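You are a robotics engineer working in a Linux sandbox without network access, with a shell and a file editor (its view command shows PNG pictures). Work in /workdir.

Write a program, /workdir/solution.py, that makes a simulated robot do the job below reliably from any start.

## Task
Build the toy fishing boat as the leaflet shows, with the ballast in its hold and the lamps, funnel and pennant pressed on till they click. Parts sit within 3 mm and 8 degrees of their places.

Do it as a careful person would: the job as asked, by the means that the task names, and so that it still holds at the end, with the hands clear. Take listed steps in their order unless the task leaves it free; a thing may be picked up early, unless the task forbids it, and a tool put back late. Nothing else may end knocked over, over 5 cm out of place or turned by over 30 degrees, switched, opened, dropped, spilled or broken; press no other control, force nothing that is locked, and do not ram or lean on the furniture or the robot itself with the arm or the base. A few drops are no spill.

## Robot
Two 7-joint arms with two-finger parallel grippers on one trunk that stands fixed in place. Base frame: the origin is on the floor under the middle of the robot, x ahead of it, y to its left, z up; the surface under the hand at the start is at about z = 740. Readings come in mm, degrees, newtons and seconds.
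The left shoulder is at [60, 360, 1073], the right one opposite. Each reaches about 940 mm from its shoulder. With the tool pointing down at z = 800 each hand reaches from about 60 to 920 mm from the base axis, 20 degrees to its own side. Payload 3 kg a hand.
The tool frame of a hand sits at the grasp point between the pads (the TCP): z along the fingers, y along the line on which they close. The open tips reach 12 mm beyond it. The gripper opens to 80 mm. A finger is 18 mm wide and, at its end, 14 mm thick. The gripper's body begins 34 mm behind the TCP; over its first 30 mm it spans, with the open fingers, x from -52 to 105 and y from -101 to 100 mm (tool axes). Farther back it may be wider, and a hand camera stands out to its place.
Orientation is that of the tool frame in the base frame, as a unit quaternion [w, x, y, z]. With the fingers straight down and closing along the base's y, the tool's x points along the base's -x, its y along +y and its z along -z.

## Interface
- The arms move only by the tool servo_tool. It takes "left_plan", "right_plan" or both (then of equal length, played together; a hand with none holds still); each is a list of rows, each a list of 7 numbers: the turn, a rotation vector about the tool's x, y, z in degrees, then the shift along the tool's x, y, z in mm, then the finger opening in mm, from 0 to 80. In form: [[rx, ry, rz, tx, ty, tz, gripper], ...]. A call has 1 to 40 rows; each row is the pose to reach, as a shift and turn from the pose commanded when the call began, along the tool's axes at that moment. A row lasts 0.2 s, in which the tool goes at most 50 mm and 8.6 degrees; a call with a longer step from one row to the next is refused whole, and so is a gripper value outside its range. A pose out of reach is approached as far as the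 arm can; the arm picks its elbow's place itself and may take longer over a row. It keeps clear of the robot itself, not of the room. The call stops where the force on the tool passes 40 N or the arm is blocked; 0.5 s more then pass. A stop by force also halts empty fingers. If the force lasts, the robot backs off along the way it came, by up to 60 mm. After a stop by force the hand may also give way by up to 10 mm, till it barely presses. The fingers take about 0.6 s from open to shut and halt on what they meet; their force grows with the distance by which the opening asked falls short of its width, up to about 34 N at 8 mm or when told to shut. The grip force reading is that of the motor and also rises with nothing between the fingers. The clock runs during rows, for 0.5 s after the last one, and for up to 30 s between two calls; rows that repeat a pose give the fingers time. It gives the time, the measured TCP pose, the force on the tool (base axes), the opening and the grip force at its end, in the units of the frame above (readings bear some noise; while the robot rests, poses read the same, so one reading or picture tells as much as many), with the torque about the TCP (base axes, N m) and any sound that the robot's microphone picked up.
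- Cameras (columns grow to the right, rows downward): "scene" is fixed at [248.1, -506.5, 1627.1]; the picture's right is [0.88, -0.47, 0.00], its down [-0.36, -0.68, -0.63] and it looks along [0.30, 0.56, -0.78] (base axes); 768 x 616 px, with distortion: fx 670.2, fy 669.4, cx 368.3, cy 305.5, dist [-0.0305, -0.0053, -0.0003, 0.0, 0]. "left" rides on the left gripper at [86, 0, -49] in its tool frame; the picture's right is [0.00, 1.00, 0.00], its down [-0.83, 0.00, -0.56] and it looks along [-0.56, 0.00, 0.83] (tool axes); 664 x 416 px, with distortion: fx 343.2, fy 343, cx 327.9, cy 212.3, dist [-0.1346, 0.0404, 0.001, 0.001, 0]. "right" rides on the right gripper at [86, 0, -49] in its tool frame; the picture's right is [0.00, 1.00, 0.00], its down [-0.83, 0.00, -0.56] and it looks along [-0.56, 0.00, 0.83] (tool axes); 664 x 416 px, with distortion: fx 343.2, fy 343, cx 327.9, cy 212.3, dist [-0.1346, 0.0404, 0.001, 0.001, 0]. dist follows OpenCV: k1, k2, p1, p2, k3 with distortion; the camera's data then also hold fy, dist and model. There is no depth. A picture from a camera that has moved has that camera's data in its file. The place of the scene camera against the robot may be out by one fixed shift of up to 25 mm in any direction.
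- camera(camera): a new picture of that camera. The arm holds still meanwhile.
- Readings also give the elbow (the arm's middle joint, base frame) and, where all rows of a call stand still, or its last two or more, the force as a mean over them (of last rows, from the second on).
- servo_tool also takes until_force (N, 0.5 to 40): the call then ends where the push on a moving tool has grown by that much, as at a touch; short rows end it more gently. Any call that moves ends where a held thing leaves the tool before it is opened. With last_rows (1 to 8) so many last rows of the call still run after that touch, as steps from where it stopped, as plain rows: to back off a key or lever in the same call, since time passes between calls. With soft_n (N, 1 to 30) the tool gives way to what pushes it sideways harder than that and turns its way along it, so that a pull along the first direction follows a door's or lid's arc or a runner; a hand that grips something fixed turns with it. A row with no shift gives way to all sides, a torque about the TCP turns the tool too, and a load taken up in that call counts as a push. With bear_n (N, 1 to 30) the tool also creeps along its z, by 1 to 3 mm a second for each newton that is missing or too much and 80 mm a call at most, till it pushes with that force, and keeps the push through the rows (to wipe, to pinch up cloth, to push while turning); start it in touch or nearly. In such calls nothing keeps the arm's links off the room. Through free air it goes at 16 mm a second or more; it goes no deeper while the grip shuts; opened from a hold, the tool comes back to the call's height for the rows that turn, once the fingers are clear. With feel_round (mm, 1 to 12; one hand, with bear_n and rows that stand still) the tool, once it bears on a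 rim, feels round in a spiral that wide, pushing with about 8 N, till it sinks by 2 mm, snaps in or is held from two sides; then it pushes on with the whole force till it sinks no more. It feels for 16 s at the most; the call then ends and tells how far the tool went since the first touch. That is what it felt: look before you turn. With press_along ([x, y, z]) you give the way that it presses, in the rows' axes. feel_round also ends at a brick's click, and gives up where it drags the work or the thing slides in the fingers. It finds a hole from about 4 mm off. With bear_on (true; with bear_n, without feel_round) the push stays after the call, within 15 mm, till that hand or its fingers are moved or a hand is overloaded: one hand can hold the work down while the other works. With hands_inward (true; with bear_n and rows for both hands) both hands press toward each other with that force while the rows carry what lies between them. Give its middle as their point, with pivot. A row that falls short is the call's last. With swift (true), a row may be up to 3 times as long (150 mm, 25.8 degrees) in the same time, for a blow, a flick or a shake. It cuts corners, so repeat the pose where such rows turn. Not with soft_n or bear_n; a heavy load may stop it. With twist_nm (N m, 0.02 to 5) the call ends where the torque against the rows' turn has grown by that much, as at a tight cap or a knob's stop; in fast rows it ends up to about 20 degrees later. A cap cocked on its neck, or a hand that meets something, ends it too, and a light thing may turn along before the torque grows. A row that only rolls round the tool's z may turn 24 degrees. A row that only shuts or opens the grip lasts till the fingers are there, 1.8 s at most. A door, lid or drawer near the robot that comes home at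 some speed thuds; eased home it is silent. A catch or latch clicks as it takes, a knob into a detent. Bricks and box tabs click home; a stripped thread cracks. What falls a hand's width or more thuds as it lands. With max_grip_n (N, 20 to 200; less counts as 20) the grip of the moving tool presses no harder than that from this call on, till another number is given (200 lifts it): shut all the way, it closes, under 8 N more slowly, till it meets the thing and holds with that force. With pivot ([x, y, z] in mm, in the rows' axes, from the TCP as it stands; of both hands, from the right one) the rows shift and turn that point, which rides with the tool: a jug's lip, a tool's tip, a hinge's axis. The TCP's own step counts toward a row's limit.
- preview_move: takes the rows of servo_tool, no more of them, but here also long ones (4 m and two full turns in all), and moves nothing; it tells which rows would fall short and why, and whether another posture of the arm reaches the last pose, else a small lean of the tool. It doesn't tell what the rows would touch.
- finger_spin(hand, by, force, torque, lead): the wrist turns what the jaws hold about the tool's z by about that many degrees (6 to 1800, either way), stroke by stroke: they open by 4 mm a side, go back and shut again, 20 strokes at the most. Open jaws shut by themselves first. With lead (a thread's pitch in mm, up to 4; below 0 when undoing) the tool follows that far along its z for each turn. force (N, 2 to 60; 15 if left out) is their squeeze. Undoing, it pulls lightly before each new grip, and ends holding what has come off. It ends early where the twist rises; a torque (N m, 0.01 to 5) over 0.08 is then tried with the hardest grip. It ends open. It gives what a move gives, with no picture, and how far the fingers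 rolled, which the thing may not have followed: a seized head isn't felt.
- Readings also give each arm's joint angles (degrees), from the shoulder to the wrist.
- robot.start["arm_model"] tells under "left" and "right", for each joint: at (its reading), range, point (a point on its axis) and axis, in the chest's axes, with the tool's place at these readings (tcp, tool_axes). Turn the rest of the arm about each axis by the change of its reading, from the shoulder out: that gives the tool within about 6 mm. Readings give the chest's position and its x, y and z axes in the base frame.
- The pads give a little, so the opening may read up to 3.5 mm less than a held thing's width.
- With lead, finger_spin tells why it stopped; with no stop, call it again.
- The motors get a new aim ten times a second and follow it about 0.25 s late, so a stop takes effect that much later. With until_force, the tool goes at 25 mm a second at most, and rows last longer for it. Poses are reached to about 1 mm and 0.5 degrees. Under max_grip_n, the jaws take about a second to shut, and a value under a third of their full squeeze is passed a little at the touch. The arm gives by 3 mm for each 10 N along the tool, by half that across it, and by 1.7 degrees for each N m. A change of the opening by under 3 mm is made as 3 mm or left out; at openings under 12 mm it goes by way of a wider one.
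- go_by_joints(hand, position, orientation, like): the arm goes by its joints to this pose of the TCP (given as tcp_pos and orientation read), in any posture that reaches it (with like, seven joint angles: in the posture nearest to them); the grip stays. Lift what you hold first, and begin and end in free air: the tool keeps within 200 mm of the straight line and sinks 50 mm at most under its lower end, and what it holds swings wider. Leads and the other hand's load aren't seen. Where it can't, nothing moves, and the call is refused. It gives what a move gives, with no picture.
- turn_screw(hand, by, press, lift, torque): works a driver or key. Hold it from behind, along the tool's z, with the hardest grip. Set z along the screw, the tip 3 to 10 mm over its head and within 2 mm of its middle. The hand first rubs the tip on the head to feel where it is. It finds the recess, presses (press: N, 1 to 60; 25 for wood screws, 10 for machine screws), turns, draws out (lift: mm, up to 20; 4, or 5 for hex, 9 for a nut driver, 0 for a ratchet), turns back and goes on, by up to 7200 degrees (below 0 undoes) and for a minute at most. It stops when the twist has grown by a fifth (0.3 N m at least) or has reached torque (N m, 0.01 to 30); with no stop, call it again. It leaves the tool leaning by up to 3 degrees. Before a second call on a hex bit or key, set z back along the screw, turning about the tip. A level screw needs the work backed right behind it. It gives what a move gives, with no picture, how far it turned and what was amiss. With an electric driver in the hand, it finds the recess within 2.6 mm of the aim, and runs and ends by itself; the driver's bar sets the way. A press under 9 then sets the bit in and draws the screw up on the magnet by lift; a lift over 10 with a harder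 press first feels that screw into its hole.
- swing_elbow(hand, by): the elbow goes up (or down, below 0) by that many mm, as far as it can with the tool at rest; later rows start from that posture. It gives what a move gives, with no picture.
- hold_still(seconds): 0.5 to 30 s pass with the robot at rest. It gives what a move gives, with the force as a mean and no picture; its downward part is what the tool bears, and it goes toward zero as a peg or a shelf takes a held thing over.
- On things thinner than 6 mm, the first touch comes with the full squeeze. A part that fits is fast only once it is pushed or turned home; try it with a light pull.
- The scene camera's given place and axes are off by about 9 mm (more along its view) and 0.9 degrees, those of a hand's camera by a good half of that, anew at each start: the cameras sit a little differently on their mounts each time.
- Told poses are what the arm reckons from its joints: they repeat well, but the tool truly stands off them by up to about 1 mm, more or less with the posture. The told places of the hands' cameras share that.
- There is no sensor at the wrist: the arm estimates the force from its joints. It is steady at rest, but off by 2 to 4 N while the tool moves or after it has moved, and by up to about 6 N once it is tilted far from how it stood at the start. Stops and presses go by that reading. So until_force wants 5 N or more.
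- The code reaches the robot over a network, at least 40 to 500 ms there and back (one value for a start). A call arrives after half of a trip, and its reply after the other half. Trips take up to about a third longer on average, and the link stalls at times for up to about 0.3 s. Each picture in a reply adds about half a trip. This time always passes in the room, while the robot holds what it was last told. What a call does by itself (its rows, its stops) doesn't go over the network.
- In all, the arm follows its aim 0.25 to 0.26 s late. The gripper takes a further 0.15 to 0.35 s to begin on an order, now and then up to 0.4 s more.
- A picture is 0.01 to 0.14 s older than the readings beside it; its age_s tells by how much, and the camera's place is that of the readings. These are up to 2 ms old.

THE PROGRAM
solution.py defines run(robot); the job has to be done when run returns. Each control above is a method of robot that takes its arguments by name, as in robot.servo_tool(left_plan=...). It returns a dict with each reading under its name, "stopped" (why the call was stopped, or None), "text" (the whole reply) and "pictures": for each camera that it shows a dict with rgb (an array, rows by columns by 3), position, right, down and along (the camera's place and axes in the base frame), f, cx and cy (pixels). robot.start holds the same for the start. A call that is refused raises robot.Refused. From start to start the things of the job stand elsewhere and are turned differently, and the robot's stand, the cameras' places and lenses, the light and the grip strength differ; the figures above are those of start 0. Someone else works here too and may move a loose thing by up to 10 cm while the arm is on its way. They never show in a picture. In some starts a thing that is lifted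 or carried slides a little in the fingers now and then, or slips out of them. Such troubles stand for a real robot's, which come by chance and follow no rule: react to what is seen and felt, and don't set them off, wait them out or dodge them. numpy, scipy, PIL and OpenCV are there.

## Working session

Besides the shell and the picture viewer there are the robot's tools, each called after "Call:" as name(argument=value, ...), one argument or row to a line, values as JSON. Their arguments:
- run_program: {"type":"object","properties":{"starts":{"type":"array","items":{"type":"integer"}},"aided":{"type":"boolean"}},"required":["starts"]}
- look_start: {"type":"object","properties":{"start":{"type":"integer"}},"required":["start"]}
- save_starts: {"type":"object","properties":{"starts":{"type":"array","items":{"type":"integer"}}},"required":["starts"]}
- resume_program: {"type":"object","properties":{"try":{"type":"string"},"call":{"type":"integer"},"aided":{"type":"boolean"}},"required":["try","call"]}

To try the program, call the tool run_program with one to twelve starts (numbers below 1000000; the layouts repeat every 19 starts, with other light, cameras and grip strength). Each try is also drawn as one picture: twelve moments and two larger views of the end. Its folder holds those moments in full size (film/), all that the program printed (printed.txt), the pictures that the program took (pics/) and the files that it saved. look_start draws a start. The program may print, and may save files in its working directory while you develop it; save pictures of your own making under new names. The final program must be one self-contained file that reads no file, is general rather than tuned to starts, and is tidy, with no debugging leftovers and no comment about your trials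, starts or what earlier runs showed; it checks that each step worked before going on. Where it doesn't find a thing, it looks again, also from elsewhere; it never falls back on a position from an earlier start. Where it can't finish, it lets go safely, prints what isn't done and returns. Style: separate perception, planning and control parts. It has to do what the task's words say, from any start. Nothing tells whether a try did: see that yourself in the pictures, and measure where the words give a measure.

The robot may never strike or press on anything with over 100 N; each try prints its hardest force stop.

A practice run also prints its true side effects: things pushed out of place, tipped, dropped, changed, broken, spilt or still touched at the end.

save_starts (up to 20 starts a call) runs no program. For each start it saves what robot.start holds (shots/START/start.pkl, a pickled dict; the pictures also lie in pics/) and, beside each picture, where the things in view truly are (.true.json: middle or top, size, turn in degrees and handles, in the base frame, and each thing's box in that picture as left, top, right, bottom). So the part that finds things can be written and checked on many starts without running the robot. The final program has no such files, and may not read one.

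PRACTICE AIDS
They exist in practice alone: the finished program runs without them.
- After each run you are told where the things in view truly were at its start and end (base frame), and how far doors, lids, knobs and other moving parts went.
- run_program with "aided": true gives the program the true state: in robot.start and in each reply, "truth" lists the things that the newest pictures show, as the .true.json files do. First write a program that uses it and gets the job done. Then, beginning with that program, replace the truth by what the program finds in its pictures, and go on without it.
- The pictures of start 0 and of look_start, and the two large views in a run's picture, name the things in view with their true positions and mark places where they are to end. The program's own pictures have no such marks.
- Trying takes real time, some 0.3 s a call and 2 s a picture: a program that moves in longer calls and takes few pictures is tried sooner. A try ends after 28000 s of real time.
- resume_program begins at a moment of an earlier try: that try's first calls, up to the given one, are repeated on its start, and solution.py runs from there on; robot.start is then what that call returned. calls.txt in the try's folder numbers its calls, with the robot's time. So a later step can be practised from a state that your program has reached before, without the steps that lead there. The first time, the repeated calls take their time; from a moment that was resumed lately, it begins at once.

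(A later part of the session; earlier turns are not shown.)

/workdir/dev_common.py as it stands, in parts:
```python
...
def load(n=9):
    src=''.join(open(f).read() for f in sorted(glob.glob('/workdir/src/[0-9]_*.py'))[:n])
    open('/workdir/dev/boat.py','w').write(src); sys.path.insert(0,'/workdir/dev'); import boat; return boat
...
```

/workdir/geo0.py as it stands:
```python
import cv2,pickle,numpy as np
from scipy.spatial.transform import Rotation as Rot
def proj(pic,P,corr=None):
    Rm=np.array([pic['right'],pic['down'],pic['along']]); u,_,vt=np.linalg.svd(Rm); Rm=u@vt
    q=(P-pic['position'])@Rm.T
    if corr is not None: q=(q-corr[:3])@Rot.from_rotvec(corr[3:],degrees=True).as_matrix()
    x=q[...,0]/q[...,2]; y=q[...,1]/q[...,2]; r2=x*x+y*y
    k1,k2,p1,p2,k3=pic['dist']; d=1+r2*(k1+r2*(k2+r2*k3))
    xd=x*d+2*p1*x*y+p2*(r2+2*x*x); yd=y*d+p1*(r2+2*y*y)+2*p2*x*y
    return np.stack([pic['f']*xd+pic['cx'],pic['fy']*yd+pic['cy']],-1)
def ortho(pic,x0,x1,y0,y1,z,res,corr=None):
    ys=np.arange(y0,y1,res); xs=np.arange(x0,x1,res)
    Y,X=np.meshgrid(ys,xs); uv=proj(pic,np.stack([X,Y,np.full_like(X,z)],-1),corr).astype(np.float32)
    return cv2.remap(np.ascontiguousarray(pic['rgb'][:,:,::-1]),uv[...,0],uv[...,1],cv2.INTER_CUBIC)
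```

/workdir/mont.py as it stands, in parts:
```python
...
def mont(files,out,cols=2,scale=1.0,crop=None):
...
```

```bash
cd /workdir && cat src/2_kit.py && cat dev_common.py
```

```text
# ======================================================================================
# The kit, as the leaflet shows it
# ======================================================================================

TABLE_Z = 740.0
DECK_HEIGHT = 57.0
COLOURS = ('table', 'white', 'black', 'steel', 'red', 'orange', 'yellow', 'brass', 'wood', 'brown',
           'green', 'teal', 'blue', 'paper')

# The hull's frame lies in the deck: x to the bow, y to port.
DECK_RIM = ((176.5, 0), (158.4, 14.6), (135.2, 27.8), (105.2, 39.8), (70.2, 48.8), (30.2, 53.9), (-19.8, 54.9),
            (-75.5, 53.6), (-129.4, 49.0), (-163.8, 42.6), (-174.9, 36.2))
HOLD_X, MAST_X, POST_X, PIN_X, FORK_X, BOLLARD_X, PEG_Y = 67.0, 124.0, 6.0, -42.0, -100.0, -150.0, 42.0
HOLD_DEPTH, MAST_DEPTH, MAST_SHOULDER, MAST_LENGTH = 28.0, 22.0, 96.0, 122.0


def hull_shape():
    rim = np.array(DECK_RIM + tuple((x, -y) for x, y in DECK_RIM[:0:-1]))
    rings = [np.c_[rim, np.full(len(rim), z)] for z in (-45, -22, -2, 0)]
    hull = Shape(3.0).add(rings, ('black', 'blue', 'wood'), edges=False)
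    body = hull.solids.pop()
    around_hold = ((1, 0, 0, HOLD_X - 26), (-1, 0, 0, -HOLD_X - 26), (0, 1, 0, -20), (0, -1, 0, -20))
    hull.solids += [np.r_[body, [plane]] for plane in around_hold]
    hull.outline(rings[-1], UP, wooden=True).hole(rectangle(52, 40, 0, (HOLD_X, 0)))
    hull.spacing = 1.5
    hull.hole(circle(6.5, 0, (MAST_X, 0)))
    hull.add(box(10, 10, 0, 56.5, (POST_X, 0)) + [rectangle(7, 7, 58.5, (POST_X, 0))], 'wood')
    for x, y, radius, bottom, top in ((POST_X, 0, 2.5, 58.5, 68), (PIN_X, 0, 3, 0, 42), (POST_X, PEG_Y, 2.5, 0, 8.5),
                                      (POST_X, -PEG_Y, 2.5, 0, 8.5), (BOLLARD_X, 0, 7.5, 0, 14.5)):
        hull.add(lathe(((radius, bottom), (radius, top - 1), (radius - 1, top)), (x, y), 16), 'wood')
    for y, dx in product((-26, 26), (-6.5, 6.5)):
        hull.add(box(5, 5, 0, 25.3, (FORK_X + dx, y)), 'white', edges=False)
    return hull


def stand_shape():
    stand = Shape(5.0).add(box(368, 144, -DECK_HEIGHT, -45), 'brown')
    for (x, y), side in product(((-145, 53), (118, 44)), (-1, 1)):
        stand.add(lathe(((6.5, -45), (6.5, -8)), (x, side * y), 8), 'wood')
    return stand


def leaflet_shape():
    """The folded card, from the middle of its front foot, x away from the reader."""
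    gable = np.array([(0, 0), (193, 0), (98, 265), (95, 265)], float)
    return Shape(9.0).add([np.c_[gable[:, 0], np.full(4, y), gable[:, 1]] for y in (210, -210)], 'paper')


def block_shape():
    return Shape().add(box(60, 60, 0, 28), 'wood').hole(circle(7, 28))


def ballast_shape():
    return Shape().add(box(50, 38, 0, 7.5), 'steel').add(box(24, 5.6, 7.5, 20), 'steel')


def hatch_shape():
    hatch = Shape().add(box(50, 38, 0, 5), 'green', edges=False).add(box(58, 48, 5, 10), 'green')
    return hatch.add(lathe(((6, 10), (6, 22), (5, 23))), 'wood')


def lamp_shape(colour):
    profile = ((6.3, 0), (7, 1), (7, 3.7), (7, 15.2), (5.5, 18.3), (2.7, 19.8))
    return Shape(1.0).add(lathe(profile), ('brass',) * 2 + (colour,) * 3).hole(circle(3, 0), -UP)


def lifebuoy_shape():
    buoy = Shape(1.5)
    a = np.radians(np.arange(17) * 22.5 - 90)
    buoy.add(lathe(np.c_[13 + 5 * np.cos(a), 5 + 5 * np.sin(a)]), 'orange', convex=False, buried=(16,))
    buoy.skin[heading(buoy.skin.T) % 90 > 54, 6] = COLOURS.index('white')
    for yaw in range(0, 360, 30):
        piece = Shape().add(lathe(((4.5, -3), (4.5, 3)), corners=8), 'orange',
                            pose(axes=rot('z', yaw)) @ pose((13, 0, 5), rot('x', 90)), edges=False)
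        buoy.solids += piece.solids
    return buoy


def drum_shape():
    axle = pose((0, 0, 15), rot('x', 90))
    drum = Shape(1.5).add(lathe(((12.5, -18), (12.5, 18))), 'teal', axle)
    for a, b in ((-22, -18), (18, 22)):
        drum.add(lathe(((16.2, a), (16.2, b)), corners=8, phase=0.5), 'wood', axle)
    for a, b in ((-32, -22), (22, 32)):
        drum.add(lathe(((3, a), (3, b)), corners=16), 'brass', axle)
    return drum


def house_shape():
    house = Shape().add(box(90, 52, 0, 24), 'white')
    for z, normal in ((24, UP), (0, -UP)):
        house.hole(rectangle(11.3, 11.3, z, (23, 0)), normal).hole(circle(3.75, z, (-25, 0)), normal)
    for x, side in product((-28.5, -9.5, 9.5, 28.5), (-1, 1)):
        wall = pose((x, 26 * side, 13.5), rot('x', -90 * side))
        house.hole(apply(wall, circle(5, 0)), wall[:3, 2])
    return house


def slab_shape(side, height, colour):
    slab = Shape().add(box(side, side, 0, height), colour)
    return slab.hole(rectangle(11.4, 11.4, height)).hole(rectangle(11.4, 11.4, 0), -UP)


def wheelhouse_shape():
    wheelhouse = slab_shape(42, 26, 'yellow')
    for yaw, along in product(range(0, 360, 90), (-12.5, 0, 12.5)):
        wall = pose(axes=rot('z', yaw)) @ pose((21, along, 17.2), rot('y', 90))
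        wheelhouse.hole(apply(wall, rectangle(9.5, 9.5, 0)), wall[:3, 2])
    return wheelhouse


def funnel_shape():
    profile = ((12, 0), (12, 20.3), (12, 28.4), (12, 37), (11, 38))
    return Shape(1.5).add(lathe(profile), ('black', 'white', 'black', 'black')).hole(circle(3.5, 0), -UP)


def mast_shape():
    mast = Shape(1.5).add(lathe(((5, 0), (6, 1), (6, MAST_SHOULDER))), 'brown')
    return mast.add(lathe(((3, MAST_SHOULDER), (3, MAST_LENGTH - 1), (2.2, MAST_LENGTH))), 'brown')


def tub_shape():
    tub = Shape(1.2).add(lathe(((12, 0), (12, 14))), 'white')
    return tub.hole(circle(3.45, 14)).hole(circle(3.45, 0), -UP)


def pennant_shape():
    pennant = Shape(1.0).add(lathe(((6.8, 0), (7.5, 1), (7.5, 12), (3.6, 15))), 'brass')
    pennant.add(lathe(((3.5, 15), (3.5, 34), (2.7, 35)), corners=16), 'brass').hole(circle(3.3, 0), -UP)
    flag = ((3.5, 16.3), (33.8, 24.8), (3.5, 32.8))
    return pennant.add([[(x, y, z) for x, z in flag] for y in (0.6, -0.6)], 'red')


@dataclass(eq=False)
class Grip:
    """Where the pads may take a part, in its frame."""
    point: tuple
    width: float
    across: tuple = None        # the line on which the fingers close, or
    around: tuple = (0, 0, 1)   # the axis of a round place, which they may close on from any side
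    floor: float = 0.0          # how low the fingertips may go on the upright part


@dataclass(eq=False)
class Part:
    name: str
    shape: Shape
    colour: str                 # the colour to look for it by
    seat: tuple                 # its place on the hull, or on the mast
    lead: float                 # how far above the seat it begins to engage
    turns: int                  # how many turns about its z look alike; 0 if it is round
    grips: tuple
    sides: tuple = ()           # its directions that may point up when it doesn't stand upright
    snaps: bool = False
    on_mast: bool = False
    rests: list = field(init=False)

    def __post_init__(self):
        self.rests = [np.eye(4)] + [self.lying(np.array(up, float)) for up in self.sides]

    def lying(self, up):
        """Its pose on a surface at z = 0, with this direction up."""
        axis = np.cross(up, UP) if abs(unit(up)[2]) < 0.999 else np.array([1.0, 0, 0])
        axes = turn(unit(axis) * angle_between(up, UP))
        return pose(-(self.shape.corners @ axes[2]).min() * UP, axes)

    @property
    def middle(self):
        return (self.shape.corners.min(0) + self.shape.corners.max(0)) / 2


def kit():
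    """The loose parts, in the leaflet's order."""
    x, y, z = (1, 0, 0), (0, 1, 0), (0, 0, 1)
    lamp_grips = (Grip((0, 0, 11), 14, floor=2), Grip((0, 0, 10), 20, z))

    def lamp(name, colour, seat):
        return Part(name, lamp_shape(colour), colour, seat, 9, 0, lamp_grips, (x,), snaps=True)

    return [
        Part('ballast', ballast_shape(), 'steel', (HOLD_X, 0, -HOLD_DEPTH), HOLD_DEPTH, 2,
             (Grip((0, 0, 17), 5.6, y, floor=9), Grip((0, 0, 4), 38, y), Grip((0, 0, 4), 50, x))),
        lamp('starboard lamp', 'green', (POST_X, -PEG_Y, 0)),
        lamp('port lamp', 'red', (POST_X, PEG_Y, 0)),
        Part('hatch cover', hatch_shape(), 'green', (HOLD_X, 0, -5), 5, 2, (Grip((0, 0, 19), 12, floor=11.5),)),
        Part('net drum', drum_shape(), 'teal', (FORK_X, 0, 2), 11.5, 2, (Grip((0, 0, 15), 25, around=y),)),
        Part('lifebuoy', lifebuoy_shape(), 'orange', (BOLLARD_X, 0, 0), 14.5, 4, (Grip((0, 0, 5), 36),)),
        Part('deck house', house_shape(), 'white', (POST_X - 23, 0, 0), 68, 1,
             tuple(Grip((along, 0, 21), 52, y) for along in (-6, -12, -18))),
        Part('funnel', funnel_shape(), 'black', (PIN_X, 0, 24), 18, 0,
             (Grip((0, 0, 24), 24), Grip((0, 0, 19), 38, z)), (x,), snaps=True),
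        Part('wheelhouse', wheelhouse_shape(), 'yellow', (POST_X, 0, 24), 44, 4,
             (Grip((0, 0, 18), 42, x), Grip((0, 0, 18), 42, y))),
        Part('roof', slab_shape(50, 9, 'red'), 'red', (POST_X, 0, 50), 18, 4,
             (Grip((0, 0, 5), 50, x), Grip((0, 0, 5), 50, y))),
        lamp('roof lamp', 'white', (POST_X, 0, 59)),
        Part('mast', mast_shape(), 'brown', (MAST_X, 0, -MAST_DEPTH), MAST_DEPTH, 0, (Grip((0, 0, 88), 12),)),
        Part('lookout tub', tub_shape(), 'white', (0, 0, MAST_SHOULDER), MAST_LENGTH - MAST_SHOULDER, 0,
             (Grip((0, 0, 9), 24),), on_mast=True),
        Part('pennant', pennant_shape(), 'brass', (0, 0, MAST_SHOULDER + 14), MAST_LENGTH - MAST_SHOULDER - 14, 1,
             (Grip((0, 0, 6), 15),), ((0.095, 0.98, -0.156), (0.095, -0.98, -0.156)), snaps=True, on_mast=True),
    ]


import sys,pickle,time,json
import numpy as np, cv2
np.set_printoptions(suppress=True,linewidth=220,precision=2)
import glob
def load(n=9):
    src=''.join(open(f).read() for f in sorted(glob.glob('/workdir/src/[0-9]_*.py'))[:n])
    open('/workdir/dev/boat.py','w').write(src); sys.path.insert(0,'/workdir/dev'); import boat; return boat
NAMES={'ballast':'ballast weight','lifebuoy':'toy lifebuoy','funnel':'ship funnel','roof':'wheelhouse roof'}
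def true_pose(B,part,t):
    c=np.array(t['centre']); 
    if t['tilt']<45: T=B.pose(c,B.rot('z',t['yaw']))
    elif part.name=='pennant':
        R=part.rests[1][:3,:3]; R=B.rot('z',t['yaw']-B.heading(R[:,0]))@R; T=B.pose(c,R)
    else:
        R=part.rests[1][:3,:3]; R=B.rot('z',t['yaw']-B.heading(R[:,2]))@R; T=B.pose(c,R)
    return T@B.pose(-part.middle)
```

```bash
cd /workdir && cat fit0.py && cat lib1.py && cat mont.py
```

```text
import cv2,pickle,numpy as np
from scipy.spatial.transform import Rotation as Rot
def pose(p=(0,0,0),R=None):
    T=np.eye(4); T[:3,3]=p
    if R is not None: T[:3,:3]=R
    return T
def rot(ax,a): return Rot.from_euler(ax,a,degrees=True).as_matrix()
def twist(v): return pose(v[:3],Rot.from_rotvec(v[3:6],degrees=True).as_matrix())
def app(T,P): return P@T[:3,:3].T+T[:3,3]
inv=np.linalg.inv
import os
GAM=float(os.environ.get('GAM',2.2))
np.set_printoptions(suppress=True,linewidth=200)
def unit(v): return v/np.maximum(np.linalg.norm(v,axis=-1,keepdims=True),1e-9)
class View:
    def __init__(s,pic):
        s.pic=pic; s.rgb=pic['rgb'].astype(np.float32)
        u,_,vt=np.linalg.svd(np.array([pic['right'],pic['down'],pic['along']]).T)
        s.told=pose(pic['position'],u@vt); s.h,s.w=s.rgb.shape[:2]
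        s.sm=cv2.GaussianBlur(255*(s.rgb/255)**GAM,(0,0),0.6)
        wood=s.sm[...,0]-s.sm[...,2]; s.wood=np.dstack([np.maximum(wood,0.15*s.sm[...,0])]*3)
    def proj(s,q):
        pic=s.pic
        z=np.maximum(q[...,2],1); x=q[...,0]/z; y=q[...,1]/z; r2=x*x+y*y
        k1,k2,p1,p2,k3=pic['dist']; d=1+r2*(k1+r2*(k2+r2*k3))
        xd=x*d+2*p1*x*y+p2*(r2+2*x*x); yd=y*d+p1*(r2+2*y*y)+2*p2*x*y
        return np.stack([pic['f']*xd+pic['cx'],pic['fy']*yd+pic['cy']],-1)
def samp(img,uv):
    uv=uv.astype(np.float32)
    return cv2.remap(img,uv[...,0],uv[...,1],cv2.INTER_CUBIC,borderMode=cv2.BORDER_REPLICATE)
class Model:
    def __init__(s,sp=2.0): s.E=[]; s.solids=[]; s.sp=sp; s.names=[]
    def seg(s,a,b,na,nb,crease,name):
        L=np.linalg.norm(b-a)
        if L<1e-6: return
        n=max(1,int(round(L/s.sp+0.123))); t=(np.arange(n)+.5)/n
        if name not in s.names: s.names.append(name)
        for k in t: s.E.append(np.r_[a+(b-a)*k,(b-a)/L,na,nb,crease,s.names.index(name)])
    def loft(s,rings,name='',T=None,occ=True,edges=True,skip=()):
        R=np.array(rings,float)
        if T is not None: R=app(T,R)
        K,n,_=R.shape; R2=np.roll(R,-1,1)
        N=unit(np.cross(R2[1:]-R[:-1],R[1:]-R2[:-1]))
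        up=unit(np.cross(R[0]-R[0].mean(0),R2[0]-R[0].mean(0)).sum(0))
        if occ:
            nn=np.vstack([N.reshape(-1,3),-up,up]); pp=np.vstack([R[:-1].reshape(-1,3),R[0,0],R[-1,0]])
            s.solids.append(np.c_[nn,(nn*pp).sum(1)])
        if not edges: return
        for k in range(K):
            if k in skip: continue
            for i in range(n):
                na=N[k-1,i] if k else -up; nb=N[k,i] if k<K-1 else up
                s.seg(R[k,i],R2[k,i],na,nb,na@nb<0.6,f'{name}.r{k}')
        for k in range(K-1):
            for i in range(n): s.seg(R[k,i],R[k+1,i],N[k,i-1],N[k,i],N[k,i-1]@N[k,i]<0.6,f'{name}.s{k}')
    def mark(s,ring,nrm,name):
        ring=np.array(ring,float); nrm=np.array(nrm,float)
        if nrm.ndim==1: nrm=np.tile(nrm,(len(ring),1))
        for a,b,n in zip(ring,np.roll(ring,-1,0),nrm): s.seg(a,b,n,n,True,name)
    def done(s):
        E=np.array(s.E); s.P,s.Tn,s.na,s.nb=E[:,:3],E[:,3:6],E[:,6:9],E[:,9:12]; s.crease=E[:,12]>0; s.id=E[:,13].astype(int); return s
    def visible(s,eye):
        d=unit(eye-s.P); a=(d*s.na).sum(1); b=(d*s.nb).sum(1)
        v=np.where(s.crease,np.maximum(a,b)>0.1,a*b<0)
        i=np.where(v)[0]; return i[~hidden(s.solids,eye,s.P[i])]
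def hidden(solids,eye,P,shrink=0.1):
    out=np.zeros(len(P),bool)
    for pl in solids:
        e=pl[:,:3]@eye-pl[:,3]+shrink; p=P@pl[:,:3].T-pl[:,3]+shrink
        with np.errstate(divide='ignore',invalid='ignore'): t=e/(e-p)
        tin=np.where((e>0)&(p<=0),t,0).max(1); tout=np.where((e<=0)&(p>0),t,1).min(1)
        out|=(tin<tout)&~((e>0)&(p>0)).any(1)
    return out
def circ(r,z,c=(0,0),n=32,ph=0):
    a=(np.arange(n)+ph)*2*np.pi/n; return np.c_[c[0]+r*np.cos(a),c[1]+r*np.sin(a),np.full(n,z)]
def rect(w,d,z,c=(0,0)): return np.array([[c[0]+i*w/2,c[1]+j*d/2,z] for i,j in((1,-1),(1,1),(-1,1),(-1,-1))])
def lathe(prof,c=(0,0),n=32): return [circ(r,z,c,n) for r,z in prof]
def search(view,uv,nrm,R,wood=None):
    o=np.arange(-R-1,R+1.01,0.5); tan=nrm[:,::-1]*[1,-1]
    pr=sum(samp(view.sm,uv[:,None]+nrm[:,None]*o[None,:,None]+k*tan[:,None]) for k in(-1,0,1))/3
    if wood is not None:
        pw=sum(samp(view.wood,uv[:,None]+nrm[:,None]*o[None,:,None]+k*tan[:,None]) for k in(-1,0,1))/3
        pr[wood]=pw[wood]
    g=np.linalg.norm(pr[:,2:]-pr[:,:-2],axis=2); o=o[1:-1]
    lum=np.abs(pr[:,1:-1]).max(2); gs=g/((lum+3)/255)**0.545/2.2
    pk=(g[:,1:-1]>=g[:,:-2])&(g[:,1:-1]>g[:,2:])
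    sc=np.where(pk,gs[:,1:-1]/(gs[:,1:-1]+15)*np.exp(-0.5*(o[1:-1]/(0.7*R))**2),0)
    k=sc.argmax(1)+1; i=np.arange(len(uv))
    a,b,c=g[i,k-1],g[i,k],g[i,k+1]; d=0.5*(a-c)/np.minimum(a-2*b+c,-1e-6)
    b=gs[i,k]; ok=(sc.max(1)>0)&(b>5)
    return o[k]+0.5*np.clip(d,-.5,.5),np.where(ok,b/(b+15),0)
def fingermask(uv): return ~((uv[:,1]>322)&(((uv[:,0]>30)&(uv[:,0]<215))|((uv[:,0]>445)&(uv[:,0]<640))))
def solve(views,build,Tof,x0,sig,ranges=(6,4,3,2,2,1.5,1.5),nd=0,mask=fingermask,verbose=True):
    """x[:nd] are dims for build; Tof(x,i) model->camera"""
    x=np.array(x0,float); x0=x.copy(); sig=np.array(sig,float)
    for R in ranges:
        m=build(x[:nd]); obs=[]
        for i,v in enumerate(views):
            T=Tof(x,i); idx=m.visible(inv(T)[:3,3]); q=app(T,m.P[idx]); uv=v.proj(q)
            ok=(q[:,2]>20)&(uv[:,0]>8)&(uv[:,0]<v.w-8)&(uv[:,1]>8)&(uv[:,1]<v.h-8)&(np.hypot(q[:,0],q[:,1])<1.5*q[:,2])&mask(uv)
            idx=idx[ok]; uv=uv[ok]
            if not len(idx): obs.append((idx,np.zeros((0,2)),np.zeros((0,2)),np.zeros(0))); continue
            t=unit(v.proj(app(T,m.P[idx]+0.1*m.Tn[idx]))-uv); n=t[:,::-1]*[1,-1]
            off,w=search(v,uv,n,R,(m.id[idx]==m.names.index('outline')) if 'outline' in m.names else None); obs.append((idx,uv+n*off[:,None],n,w))
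        def res(x,m): return np.concatenate([((v.proj(app(Tof(x,i),m.P[o[0]]))-o[1])*o[2]).sum(1) for i,(v,o) in enumerate(zip(views,obs))])
        r=res(x,m); J=np.zeros((len(r),len(x))); w0=np.concatenate([o[3] for o in obs])
        for k in range(len(x)):
            y=x.copy(); y[k]+=1e-4
            mm=build(y[:nd]) if k<nd else m
            if len(mm.P)!=len(m.P): y[k]-=2e-4; mm=build(y[:nd])
            J[:,k]=(res(y,mm)-r)/(y[k]-x[k])
        d=np.zeros(len(x))
        for it in range(6):
            rr=r+J@d; w=w0/(1+(rr/(0.25*R))**2)**2
            H=J.T@(J*w[:,None])+np.diag(1/sig**2); d=-np.linalg.solve(H,J.T@(w*r)+(x-x0)/sig**2)
        x+=d
    rr=r+J@d
    if verbose: print('n',len(rr),'inl',np.mean((np.abs(rr)<0.7)&(w0>0)).round(2),'med',np.median(np.abs(rr[w0>0])).round(3))
    return x,np.sqrt(np.diag(inv(H))),obs,rr
def overlay(v,m,T,scale=3,crop=None,col=(0,255,255),gam=1.0,pad=15):
    idx=m.visible(inv(T)[:3,3]); q=app(T,m.P[idx]); uv=v.proj(q[(q[:,2]>20)&(np.hypot(q[:,0],q[:,1])<1.5*q[:,2])])
    if crop is None: crop=(int(max(0,uv[:,0].min()-pad)),int(max(0,uv[:,1].min()-pad)),int(min(v.w,uv[:,0].max()+pad)),int(min(v.h,uv[:,1].max()+pad)))
    im=v.rgb[crop[1]:crop[3],crop[0]:crop[2],::-1]; im=(255*(im/255)**gam).astype(np.uint8)
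    im=cv2.resize(im,None,fx=scale,fy=scale,interpolation=cv2.INTER_CUBIC)
    for p in (uv-crop[:2]+.5)*scale-.5: cv2.circle(im,(int(p[0]*16),int(p[1]*16)),14,col,-1,cv2.LINE_AA,4)
    return im
import numpy as np, pickle, time
from scipy.spatial.transform import Rotation as Rot
np.set_printoptions(suppress=True,linewidth=200,precision=2)
def pose(p=(0,0,0),R=None):
    T=np.eye(4); T[:3,3]=p
    if R is not None: T[:3,:3]=R
    return T
def rot(ax,a): return Rot.from_euler(ax,a,degrees=True).as_matrix()
def q2R(q): return Rot.from_quat([q[1],q[2],q[3],q[0]]).as_matrix()
inv=np.linalg.inv
DOWN=np.diag([-1.,1,-1])
def ori(yaw,tilt=0): return rot('z',yaw)@rot('y',tilt)@DOWN   # tilt>0: camera side up
SH=[]
def log(*a):
    with open('log.txt','a') as f: print(*a,file=f)
class Arm:
    def __init__(s,robot,side):
        s.r=robot; s.side=side; s.sg=1 if side=='left' else -1; s.o=robot.start; s.g=min(80,robot.start[side+'_width'])
    @property
    def T(s): return pose(s.o[s.side+'_tcp_pos'],q2R(s.o[s.side+'_orientation']))
    def split(s,T):
        z=T[:3,2]; ax=np.cross([0,0,-1],z); n=np.linalg.norm(ax); sw=ax/max(n,1e-9)*np.arctan2(n,-z[2])
        M=Rot.from_rotvec(-sw).as_matrix()@T[:3,:3]@DOWN; psi=np.degrees(np.arctan2(M[1,0],M[0,0]))
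        w=T[:3,3]-207*z; mid=np.degrees(np.arctan2(w[1]-360*s.sg,w[0]-60))-45*s.sg
        return np.r_[T[:3,3],np.degrees(sw),(psi-mid+180)%360-180+mid]
    def join(s,v): return pose(v[:3],Rot.from_rotvec(v[3:6],degrees=True).as_matrix()@rot('z',v[6])@DOWN)
    def call(s,rows,quiet=False,**kw):
        s.o=o=s.r.servo_tool(**{s.side+'_plan':[[float(x) for x in r] for r in rows]},**kw)
        s.extra=[l for l in o['text'].split('\n') if not l.startswith(('left_','right_','chest','clock')) and 'joints allow' not in l]
        return o
    def say(s,tag='',goal=None):
        o=s.o; T=s.T; e=''
        if goal is not None: e=f'err {T[:3,3]-goal[:3,3]} {np.degrees(Rot.from_matrix(T[:3,:3]@goal[:3,:3].T).as_rotvec())}'
        log(tag,s.side,o['clock'],T[:3,3],e,'F',o[s.side+'_force'],'w',o[s.side+'_width'],o[s.side+'_grip_force'],'q',o[s.side+'_joint angles'],s.extra)
    def go(s,p,R,g=None,step=45,tag='go',**kw):
        if g is not None: s.g=g
        G=pose(p,R); a=s.split(s.T); b=s.split(G); d=b-a
        n=int(max(np.ceil(np.linalg.norm(d[:3])/step),np.ceil((np.linalg.norm(d[3:6])+abs(d[6]))/7.5),1))
        path=[s.join(a+d*(i+1)/n) for i in range(n)]
        while path:
            part,path=path[:20],path[20:]; T0=inv(s.T)
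            rows=[np.r_[Rot.from_matrix((T0@P)[:3,:3]).as_rotvec(degrees=True),(T0@P)[:3,3],s.g] for P in part]
            try: s.call(rows+rows[-1:],**kw)
            except s.r.Refused as e: print('refused',e); break
            if s.o['stopped']: break
        s.say(tag,G); return s.o
    def shift(s,d,g=None,step=45,tag='shift',rep=1,**kw):
        if g is not None: s.g=g
        d=np.array(d,float); T=s.T; n=int(max(1,np.ceil(np.linalg.norm(d)/step))); dl=T[:3,:3].T@d
        rows=[np.r_[0,0,0,dl*(i+1)/n,s.g] for i in range(n)]
        s.call(rows+rows[-1:]*rep,**kw); s.say(tag,pose(T[:3,3]+d,T[:3,:3])); return s.o
    def grip(s,g,**kw):
        s.g=g; s.call([[0,0,0,0,0,0,g]]*2,**kw); s.say('grip')
    def shot(s,tag=''):
        o=s.r.camera(camera=s.side); SH.append(dict(tag=tag,side=s.side,pic=o['pictures'][s.side],truth=o.get('truth'),o={k:v for k,v in s.o.items() if k not in('pictures','truth')})); return o
    def look(s,target,yaw,dist,tilt=0,tag='',g=None):
        R=ori(yaw,tilt); s.go(np.array(target)-R@(np.array([86,0,-49.])+np.array([-0.56,0,0.83])*dist),R,g); return s.shot(tag)
def save(): pickle.dump(SH,open('shots.pkl','wb'))
def truth(o): return {t['name']:t for t in o['truth']}
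import sys, cv2, numpy as np
def mont(files,out,cols=2,scale=1.0,crop=None):
    ims=[]
    for f in files:
        im=cv2.imread(f) if isinstance(f,str) else f
        if crop: im=im[crop[1]:crop[3],crop[0]:crop[2]]
        if scale!=1: im=cv2.resize(im,None,fx=scale,fy=scale,interpolation=cv2.INTER_AREA if scale<1 else cv2.INTER_CUBIC)
        ims.append(im)
    h=max(i.shape[0] for i in ims); w=max(i.shape[1] for i in ims)
    rows=(len(ims)+cols-1)//cols
    M=np.zeros((rows*h,cols*w,3),np.uint8)
    for k,im in enumerate(ims):
        r,c=divmod(k,cols); M[r*h:r*h+im.shape[0],c*w:c*w+im.shape[1]]=im
    cv2.imwrite(out,M)
if __name__=='__main__':
    mont(sys.argv[4:],sys.argv[1],int(sys.argv[2]),float(sys.argv[3]))
```

```bash
cd /workdir && ls start0/pics runs | head -80; cat run_survey.py; cat mos.py; cat hull1.py; cat data/log0.txt 2>/dev/null | head -30; ls data
```

```text
runs:
002_start0
003_start3
004_start0
005_start0
006_start0
006_start1
006_start2
006_start3
006_start4
006_start5
006_start6
006_start7
006_start8
006_start9
007_start0
007_start1
007_start2
007_start3
008_start10
008_start11
008_start4
008_start5
008_start6
008_start7
008_start8
008_start9
009_start12
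009_start13
009_start14
009_start15
009_start16
009_start17
009_start18
010_start0
011_start3
012_start0
013_start3
014_start2

start0/pics:
000_left.json
000_left.png
000_right.json
000_right.png
000_scene.json
000_scene.png
def run(robot):
    R=Arm(robot,'right'); L=Arm(robot,'left')
    h=np.array(truth(robot.start)['toy hull']['centre']); h[2]=798
    for a in (L,R): a.go([400,400*a.sg,1080],DOWN)
    for a in (L,R):
        s=a.sg
        for x,dy,t in ((430,300,15),(690,300,15),(690,80,15),(430,60,15)):
            a.go([x,h[1]+s*dy,1070],ori(0,t)); a.shot('survey')
        for yaw,tilt,dy,g in ((0,0,0,80),(s*45,-10,20,80),(-s*90,0,0,30),(-s*170,30,0,30),(-s*100,30,0,80),(-s*30,15,0,10)):
            a.look(h+[0,s*dy,0],yaw,250,tilt,'cal',g)
        a.go([400,400*s,1080],DOWN,80)
    save()
import pickle,cv2,numpy as np,sys
from geo0 import *
from mont import mont
def mosaic(st,z=740,res=2.0):
    S=pickle.load(open(f'data/s{st}.pkl','rb')); S=[s for s in S if s['tag']=='survey']
    xs=np.arange(1200,100,-res); ys=np.arange(900,-900,-res); Y,X=np.meshgrid(ys,xs); P=np.stack([X,Y,np.full_like(X,z)],-1)
    best=np.full(X.shape,1e9); out=np.zeros(X.shape+(3,),np.uint8)
    for s in S:
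        p=s['pic']; uv=proj(p,P).astype(np.float32); q=(P-p['position'])@np.array([p['right'],p['down'],p['along']]).T
        ok=(uv[...,0]>0)&(uv[...,0]<663)&(uv[...,1]>0)&(uv[...,1]<415)&(np.hypot(q[...,0],q[...,1])<1.4*q[...,2])&~((uv[...,1]>305)&(((uv[...,0]>20)&(uv[...,0]<215))|((uv[...,0]>430)&(uv[...,0]<640))))
        d=np.where(ok,np.linalg.norm(P-p['position'],axis=-1),1e9); im=cv2.remap(np.ascontiguousarray(p['rgb'][:,:,::-1]),uv[...,0],uv[...,1],cv2.INTER_LINEAR)
        m=d<best; out[m]=im[m]; best[m]=d[m]
    for x in range(200,1200,100):
        r=int((1200-x)/res); out[r,::6]=(0,255,255); cv2.putText(out,str(x),(2,r),0,.4,(0,255,255))
    for y in range(-800,900,100):
        c=int((900-y)/res); out[::6,c]=(0,255,255); cv2.putText(out,str(y),(c-10,10),0,.4,(0,255,255))
    return out
if __name__=='__main__': mont([mosaic(int(s)) for s in sys.argv[1:]],'v/a.png',2)
from fit0 import *
from mont import mont
S=pickle.load(open('runs/005_start0/shots.pkl','rb'))
ids=list(range(17))+list(range(56,64)); V=[View(S[i]['pic']) for i in ids]; side=[S[i]['side']=='right' for i in ids]
D=dict(bow=175.5,x1=158,w1=14.5,x2=135,w2=27.6,x3=105,w3=39.7,x4=70,w4=48.8,x5=30,w5=53.9,x6=-20,w6=55,x7=-75,w7=53.7,x8=-130,w8=48.9,x9=-163,w9=42.8,st=-175,sw=36,
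 hx=66.5,hl=51.8,hw=39.8,mx=123.3,mr=6.3, px=6,pw=10,ph=54,pc=1.0,tr=2.2,th=67,qx=-41.5,qr=2.7,qh=37,lx=6.3,ly=41.5,lr=2.1,lh=8,bx=-149,br=6.5,bh=13,
 fx=-99,fy=26.5,ft=4,fw=16,fh=22,fs=2.8,fv=4.8,fb=14,fk=19)
names=list(D); d0=list(D.values())
def build(d):
    p=type('P',(),dict(zip(names,d))); m=Model(2.5)
    o=[(p.bow,0)]+[(getattr(p,f'x{i}'),getattr(p,f'w{i}')) for i in range(1,10)]+[(p.st,p.sw)]; o=o+[(x,-y) for x,y in o[:0:-1]]
    m.mark([(x,y,0) for x,y in o],(0,0,1),'outline')
    m.mark(rect(p.hl,p.hw,0,(p.hx,0)),(0,0,1),'hold'); m.mark(circ(p.mr,0,(p.mx,0),24),(0,0,1),'mast')
    m.sp=1.5
    m.loft([rect(p.pw,p.pw,0,(p.px,0)),rect(p.pw,p.pw,p.ph,(p.px,0))],'post')
    m.loft(lathe([(p.tr,p.ph),(p.tr,p.th)],(p.px,0),16),'tip')
    m.loft(lathe([(p.qr,0),(p.qr,p.qh)],(p.qx,0),16),'q')
    for sg in(1,-1):
        m.loft(lathe([(p.lr,0),(p.lr,p.lh)],(p.lx,sg*p.ly),16),'l')
        for y,n in((sg*p.fy-p.ft/2,-1),(sg*p.fy+p.ft/2,1)):
            h=[(p.fw/2,0),(p.fw/2,p.fh),(p.fv,p.fh),(p.fs,p.fk),(p.fs,p.fb)]; h+=[(-a,b) for a,b in h[::-1]]
            m.mark([(p.fx+a,y,b) for a,b in h],(0,n,0),'fork')
    m.loft(lathe([(p.br,0),(p.br,p.bh)],(p.bx,0),24),'b')
    return m.done()
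nd=len(d0)
def Tof(x,i):
    h=x[nd:nd+4]; c=x[nd+4+6*side[i]:nd+10+6*side[i]]; e=x[nd+16+6*i:nd+22+6*i]
    return inv(pose(e[:3])@V[i].told@twist(np.r_[0,0,0,e[3:]])@twist(c))@pose(h[:3],rot('z',h[3]))
if __name__=='__main__':
  x=pickle.load(open('dev/hull0.pkl','rb'))[0]; x=np.r_[d0,x[24:]]; x[nd+2]=798
  sig=np.r_[np.full(nd,1.),2,2,.001,1,[4,4,4,.5,.5,.5]*2,[.2,.2,.2,.05,.05,.05]*len(V)]; sig[names.index('st')]=0.001
  x,sd,_,_=solve(V,build,Tof,x,sig,(4,3,3,2,2,2,1.5,1.5),nd)
  print(dict(zip(names,x[:nd].round(2).tolist()))); print(x[nd:nd+16].round(2)); print(x[nd+16:].reshape(-1,6).std(0).round(2))
  pickle.dump((x,[Tof(x,i) for i in range(len(V))],[x[nd+4:nd+10],x[nd+10:nd+16]]),open('dev/hull1.pkl','wb'))
  m=build(x[:nd])
  mont([overlay(V[i],m,Tof(x,i),4,c) for i,c in ((7,(220,120,440,330)),(8,(200,120,420,330)),(9,(360,120,580,330)),(16,(220,120,440,330)))],'v/a.png',2)
go left 1.4 [ 400.1  400.2 1079.8] err [ 0.1  0.2 -0.2] [-0.11  0.    0.  ] F [0.1, -0.2, 1.0] w 79.9 0.0 q [-2.1, -37.9, -4.2, 152.6, -2.8, 65.2, -4.2] []
go right 3.7 [ 399.3 -400.  1079.8] err [-0.7  0.  -0.2] [0.11 0.11 0.  ] F [-0.3, 0.7, -0.2] w 79.9 0.1 q [13.1, -39.8, -17.9, 152.4, -12.3, 66.6, 4.1] []
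go left 4.9 [ 429.6  399.8 1070.1] err [-0.4 -0.2  0.1] [ 0.34 -0.18 -0.04] F [-1.4, -0.2, 1.1] w 79.9 0.0 q [-1.5, -21.6, -3.5, 139.1, -2.9, 77.2, -3.6] []
go left 7.1 [ 690.3  400.6 1069.2] err [ 0.3  0.6 -0.8] [-0.11  0.06  0.01] F [-0.6, -1.1, 2.7] w 79.9 0.2 q [-1.0, 25.2, -3.0, 81.7, 0.4, 88.2, -4.0] []
go left 8.9 [ 690.   179.  1070.3] err [ 0.  -1.   0.3] [-0.01  0.06 -0.11] F [0.1, -1.1, 0.9] w 79.9 0.0 q [12.2, 30.1, 3.5, 74.0, 2.2, 90.5, 15.2] []
go left 11.1 [ 430.4  160.3 1070.9] err [0.4 0.3 0.9] [-0.11  0.06  0.01] F [-0.2, -0.3, 1.5] w 79.9 0.0 q [16.6, -13.8, 8.4, 131.7, 8.5, 75.8, 21.4] []
go left 12.9 [555.7 100.3 955.4] err [-0.3  0.3 -1.1] [0.11 0.   0.11] F [0.0, 0.5, 2.4] w 79.9 0.1 q [17.7, 10.5, 10.2, 123.5, -2.7, 46.2, 29.8] []
go left 15.2 [553.4  62.2 945.3] err [ 0.47 -0.73  0.58] [-0.33  0.05  0.19] F [0.2, -1.2, 1.7] w 79.9 0.1 q [28.0, 13.1, 5.1, 121.9, -15.4, 43.8, 89.2] []
go left 19.9 [610.5 154.3 957.3] err [0.5 0.3 0.8] [ 0.24 -0.08 -0.16] F [-1.4, -0.5, 1.8] w 30.0 0.0 q [3.1, 15.1, 18.2, 117.4, -6.5, 48.4, -65.2] []
go left 23.5 [577.6  94.2 962.3] err [-0.41 -0.16  0.03] [-0.06  0.33 -0.15] F [0.5, 0.0, 3.0] w 30.0 0.0 q [8.8, 8.6, 18.8, 131.2, -53.2, 25.2, -97.5] []
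go left 27.1 [604.7  67.7 961.9] err [ 0.34 -0.31 -0.37] [ 0.08 -0.26  0.28] F [0.4, -1.3, 0.8] w 79.9 0.1 q [22.2, 27.0, 15.8, 98.3, -35.2, 74.3, -46.9] []
go left 30.6 [600.6 106.5 965.3] err [0.25 0.93 0.22] [-0.17  0.16 -0.03] F [-1.6, -2.0, 1.1] w 9.1 0.1 q [15.5, 23.5, 11.3, 100.3, -5.5, 71.8, -1.2] []
go left 33.2 [ 399.5  399.2 1080. ] err [-0.5 -0.8  0. ] [ 0.34 -0.23 -0.11] F [-0.5, -0.7, 1.2] w 79.9 0.1 q [-1.5, -38.3, -4.5, 153.0, -3.4, 65.0, -3.7] []
go right 35.1 [ 430.6 -199.5 1070.1] err [0.6 0.5 0.1] [-0.21 -0.07  0.14] F [-1.4, 0.6, 1.1] w 79.9 0.0 q [25.3, -16.3, -4.0, 134.4, 4.3, 75.9, 20.0] []
go right 37.1 [ 690.6 -201.6 1069.3] err [ 0.6 -1.6 -0.7] [-0.1  -0.05  0.13] F [-1.7, 1.1, -1.3] w 79.9 0.1 q [20.5, 29.1, -10.0, 76.0, 7.5, 90.1, 10.0] []
go right 39.0 [ 689.2   -0.7 1070.8] err [ -0.8 -20.7   0.8] [ 0.1   0.06 -0.13] F [0.0, 0.2, -0.5] w 79.9 0.1 q [27.1, 57.7, 1.2, 26.8, 6.4, 108.6, 29.4] ['right hand out of reach, approached as far as the arm can: row 5 (row 5: the arm is stretched; short by 21.0 mm and 0.0 degrees)']
go right 41.7 [ 430.4   40.4 1069.8] err [ 0.4  0.4 -0.2] [ 0.1   0.06 -0.13] F [-0.8, 1.4, 0.5] w 79.9 0.1 q [33.8, 6.0, 10.3, 109.7, 9.8, 75.3, 40.9] []
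go right 43.4 [556.   99.6 956.3] err [ 0.  -0.4 -0.2] [-0.11 -0.23 -0.11] F [0.2, 0.1, -1.6] w 79.9 0.2 q [36.7, 28.8, 7.2, 95.6, -4.4, 55.8, 45.6] []
go right 45.6 [553.1 137.5 945.3] err [0.17 0.43 0.58] [0.1  0.15 0.05] F [0.8, 0.2, -1.1] w 79.9 0.1 q [50.1, 34.2, -3.3, 88.4, -9.3, 58.2, 97.3] []
go right 50.2 [610.   46.  956.7] err [0.  0.  0.2] [-0.08  0.08  0.  ] F [-1.2, 0.9, 1.0] w 29.5 0.1 q [18.9, 31.8, 21.0, 92.9, -12.9, 57.9, -46.0] []
go right 53.8 [577.8 105.8 962.4] err [-0.21  0.16  0.13] [ 0.07 -0.14 -0.07] F [-0.9, 1.0, 0.7] w 29.5 0.0 q [26.8, 27.8, 21.4, 102.7, -52.1, 44.7, -89.2] []
go right 57.5 [603.9 131.6 961.9] err [-0.46 -0.39 -0.37] [-0.14  0.16  0.04] F [-2.7, 1.4, 0.2] w 79.7 0.0 q [45.0, 63.1, 11.1, 35.6, -32.5, 102.0, -49.4] []
go right 60.9 [600.9  94.4 964.8] err [ 0.55 -0.03 -0.28] [-0.04  0.09  0.03] F [0.7, 0.7, -0.8] w 9.6 0.0 q [31.7, 46.5, 12.5, 62.9, -6.1, 86.2, 12.8] []
go right 64.5 [ 399.4 -400.7 1078.4] err [-0.6 -0.7 -1.6] [ 0.23 -0.11 -0.11] F [0.4, 2.2, 1.3] w 79.7 0.1 q [3.8, -38.5, -9.8, 152.9, -6.5, 65.2, -1.1] []
log0.txt
log1.txt
log10.txt
log11.txt
log12.txt
log13.txt
log14.txt
log15.txt
log16.txt
log17.txt
log18.txt
log2.txt
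log3.txt
log4.txt
log5.txt
log6.txt
log7.txt
log8.txt
log9.txt
s0.pkl
s1.pkl
s10.pkl
s11.pkl
s12.pkl
s13.pkl
s14.pkl
s15.pkl
s16.pkl
s17.pkl
s18.pkl
s2.pkl
s3.pkl
s4.pkl
s5.pkl
s6.pkl
s7.pkl
s8.pkl
s9.pkl
```

View /workdir/start0/pics/000_scene.png

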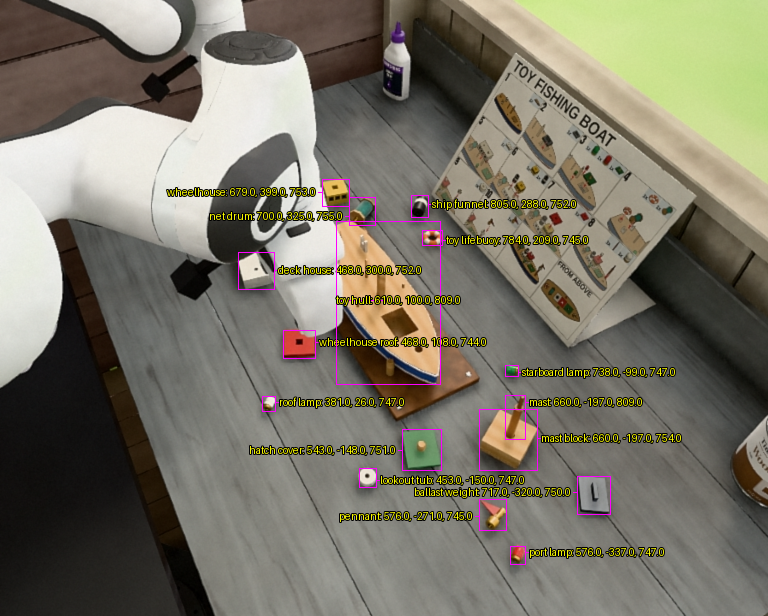

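```bash
cd /workdir && python3 -c "
import pickle,cv2,numpy as np
from mont import mont
S=pickle.load(open('data/s3.pkl','rb'))
mont([np.ascontiguousarray(s['pic']['rgb'][:,:,::-1]) for s in S if s['tag']=='survey'],'v/a.png',2)
print(S[0]['truth'][:3]); print(S[0]['pic'].keys()); print(S[0]['o'].keys())
"
```

```text
[{'name': 'ballast weight', 'centre': [526.0, -332.0, 750.0], 'size': [50.0, 38.0, 20.0], 'yaw': 26.0, 'tilt': 0, 'foot_top_z': [740.0, 760.0]}, {'name': 'hatch cover', 'centre': [702.0, -429.0, 751.0], 'size': [58.0, 48.0, 23.0], 'yaw': -89.0, 'tilt': 0, 'foot_top_z': [740.0, 763.0]}, {'name': 'deck house', 'centre': [655.0, 260.0, 752.0], 'size': [90.0, 52.0, 24.0], 'yaw': -139.0, 'tilt': 0, 'foot_top_z': [740.0, 764.0]}]
dict_keys(['position', 'right', 'down', 'along', 'f', 'cx', 'cy', 'fy', 'dist', 'model', 'age_s', 'rgb'])
dict_keys(['stopped', 'text', 'clock', 'left_tcp_pos', 'left_orientation', 'left_force', 'left_torque', 'left_width', 'left_grip_force', 'left_joint angles', 'left_elbow', 'right_tcp_pos', 'right_orientation', 'right_force', 'right_torque', 'right_width', 'right_grip_force', 'right_joint angles', 'right_elbow', "left joints allow a turn about the tool's z of", 'chest position', 'chest axes'])
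```

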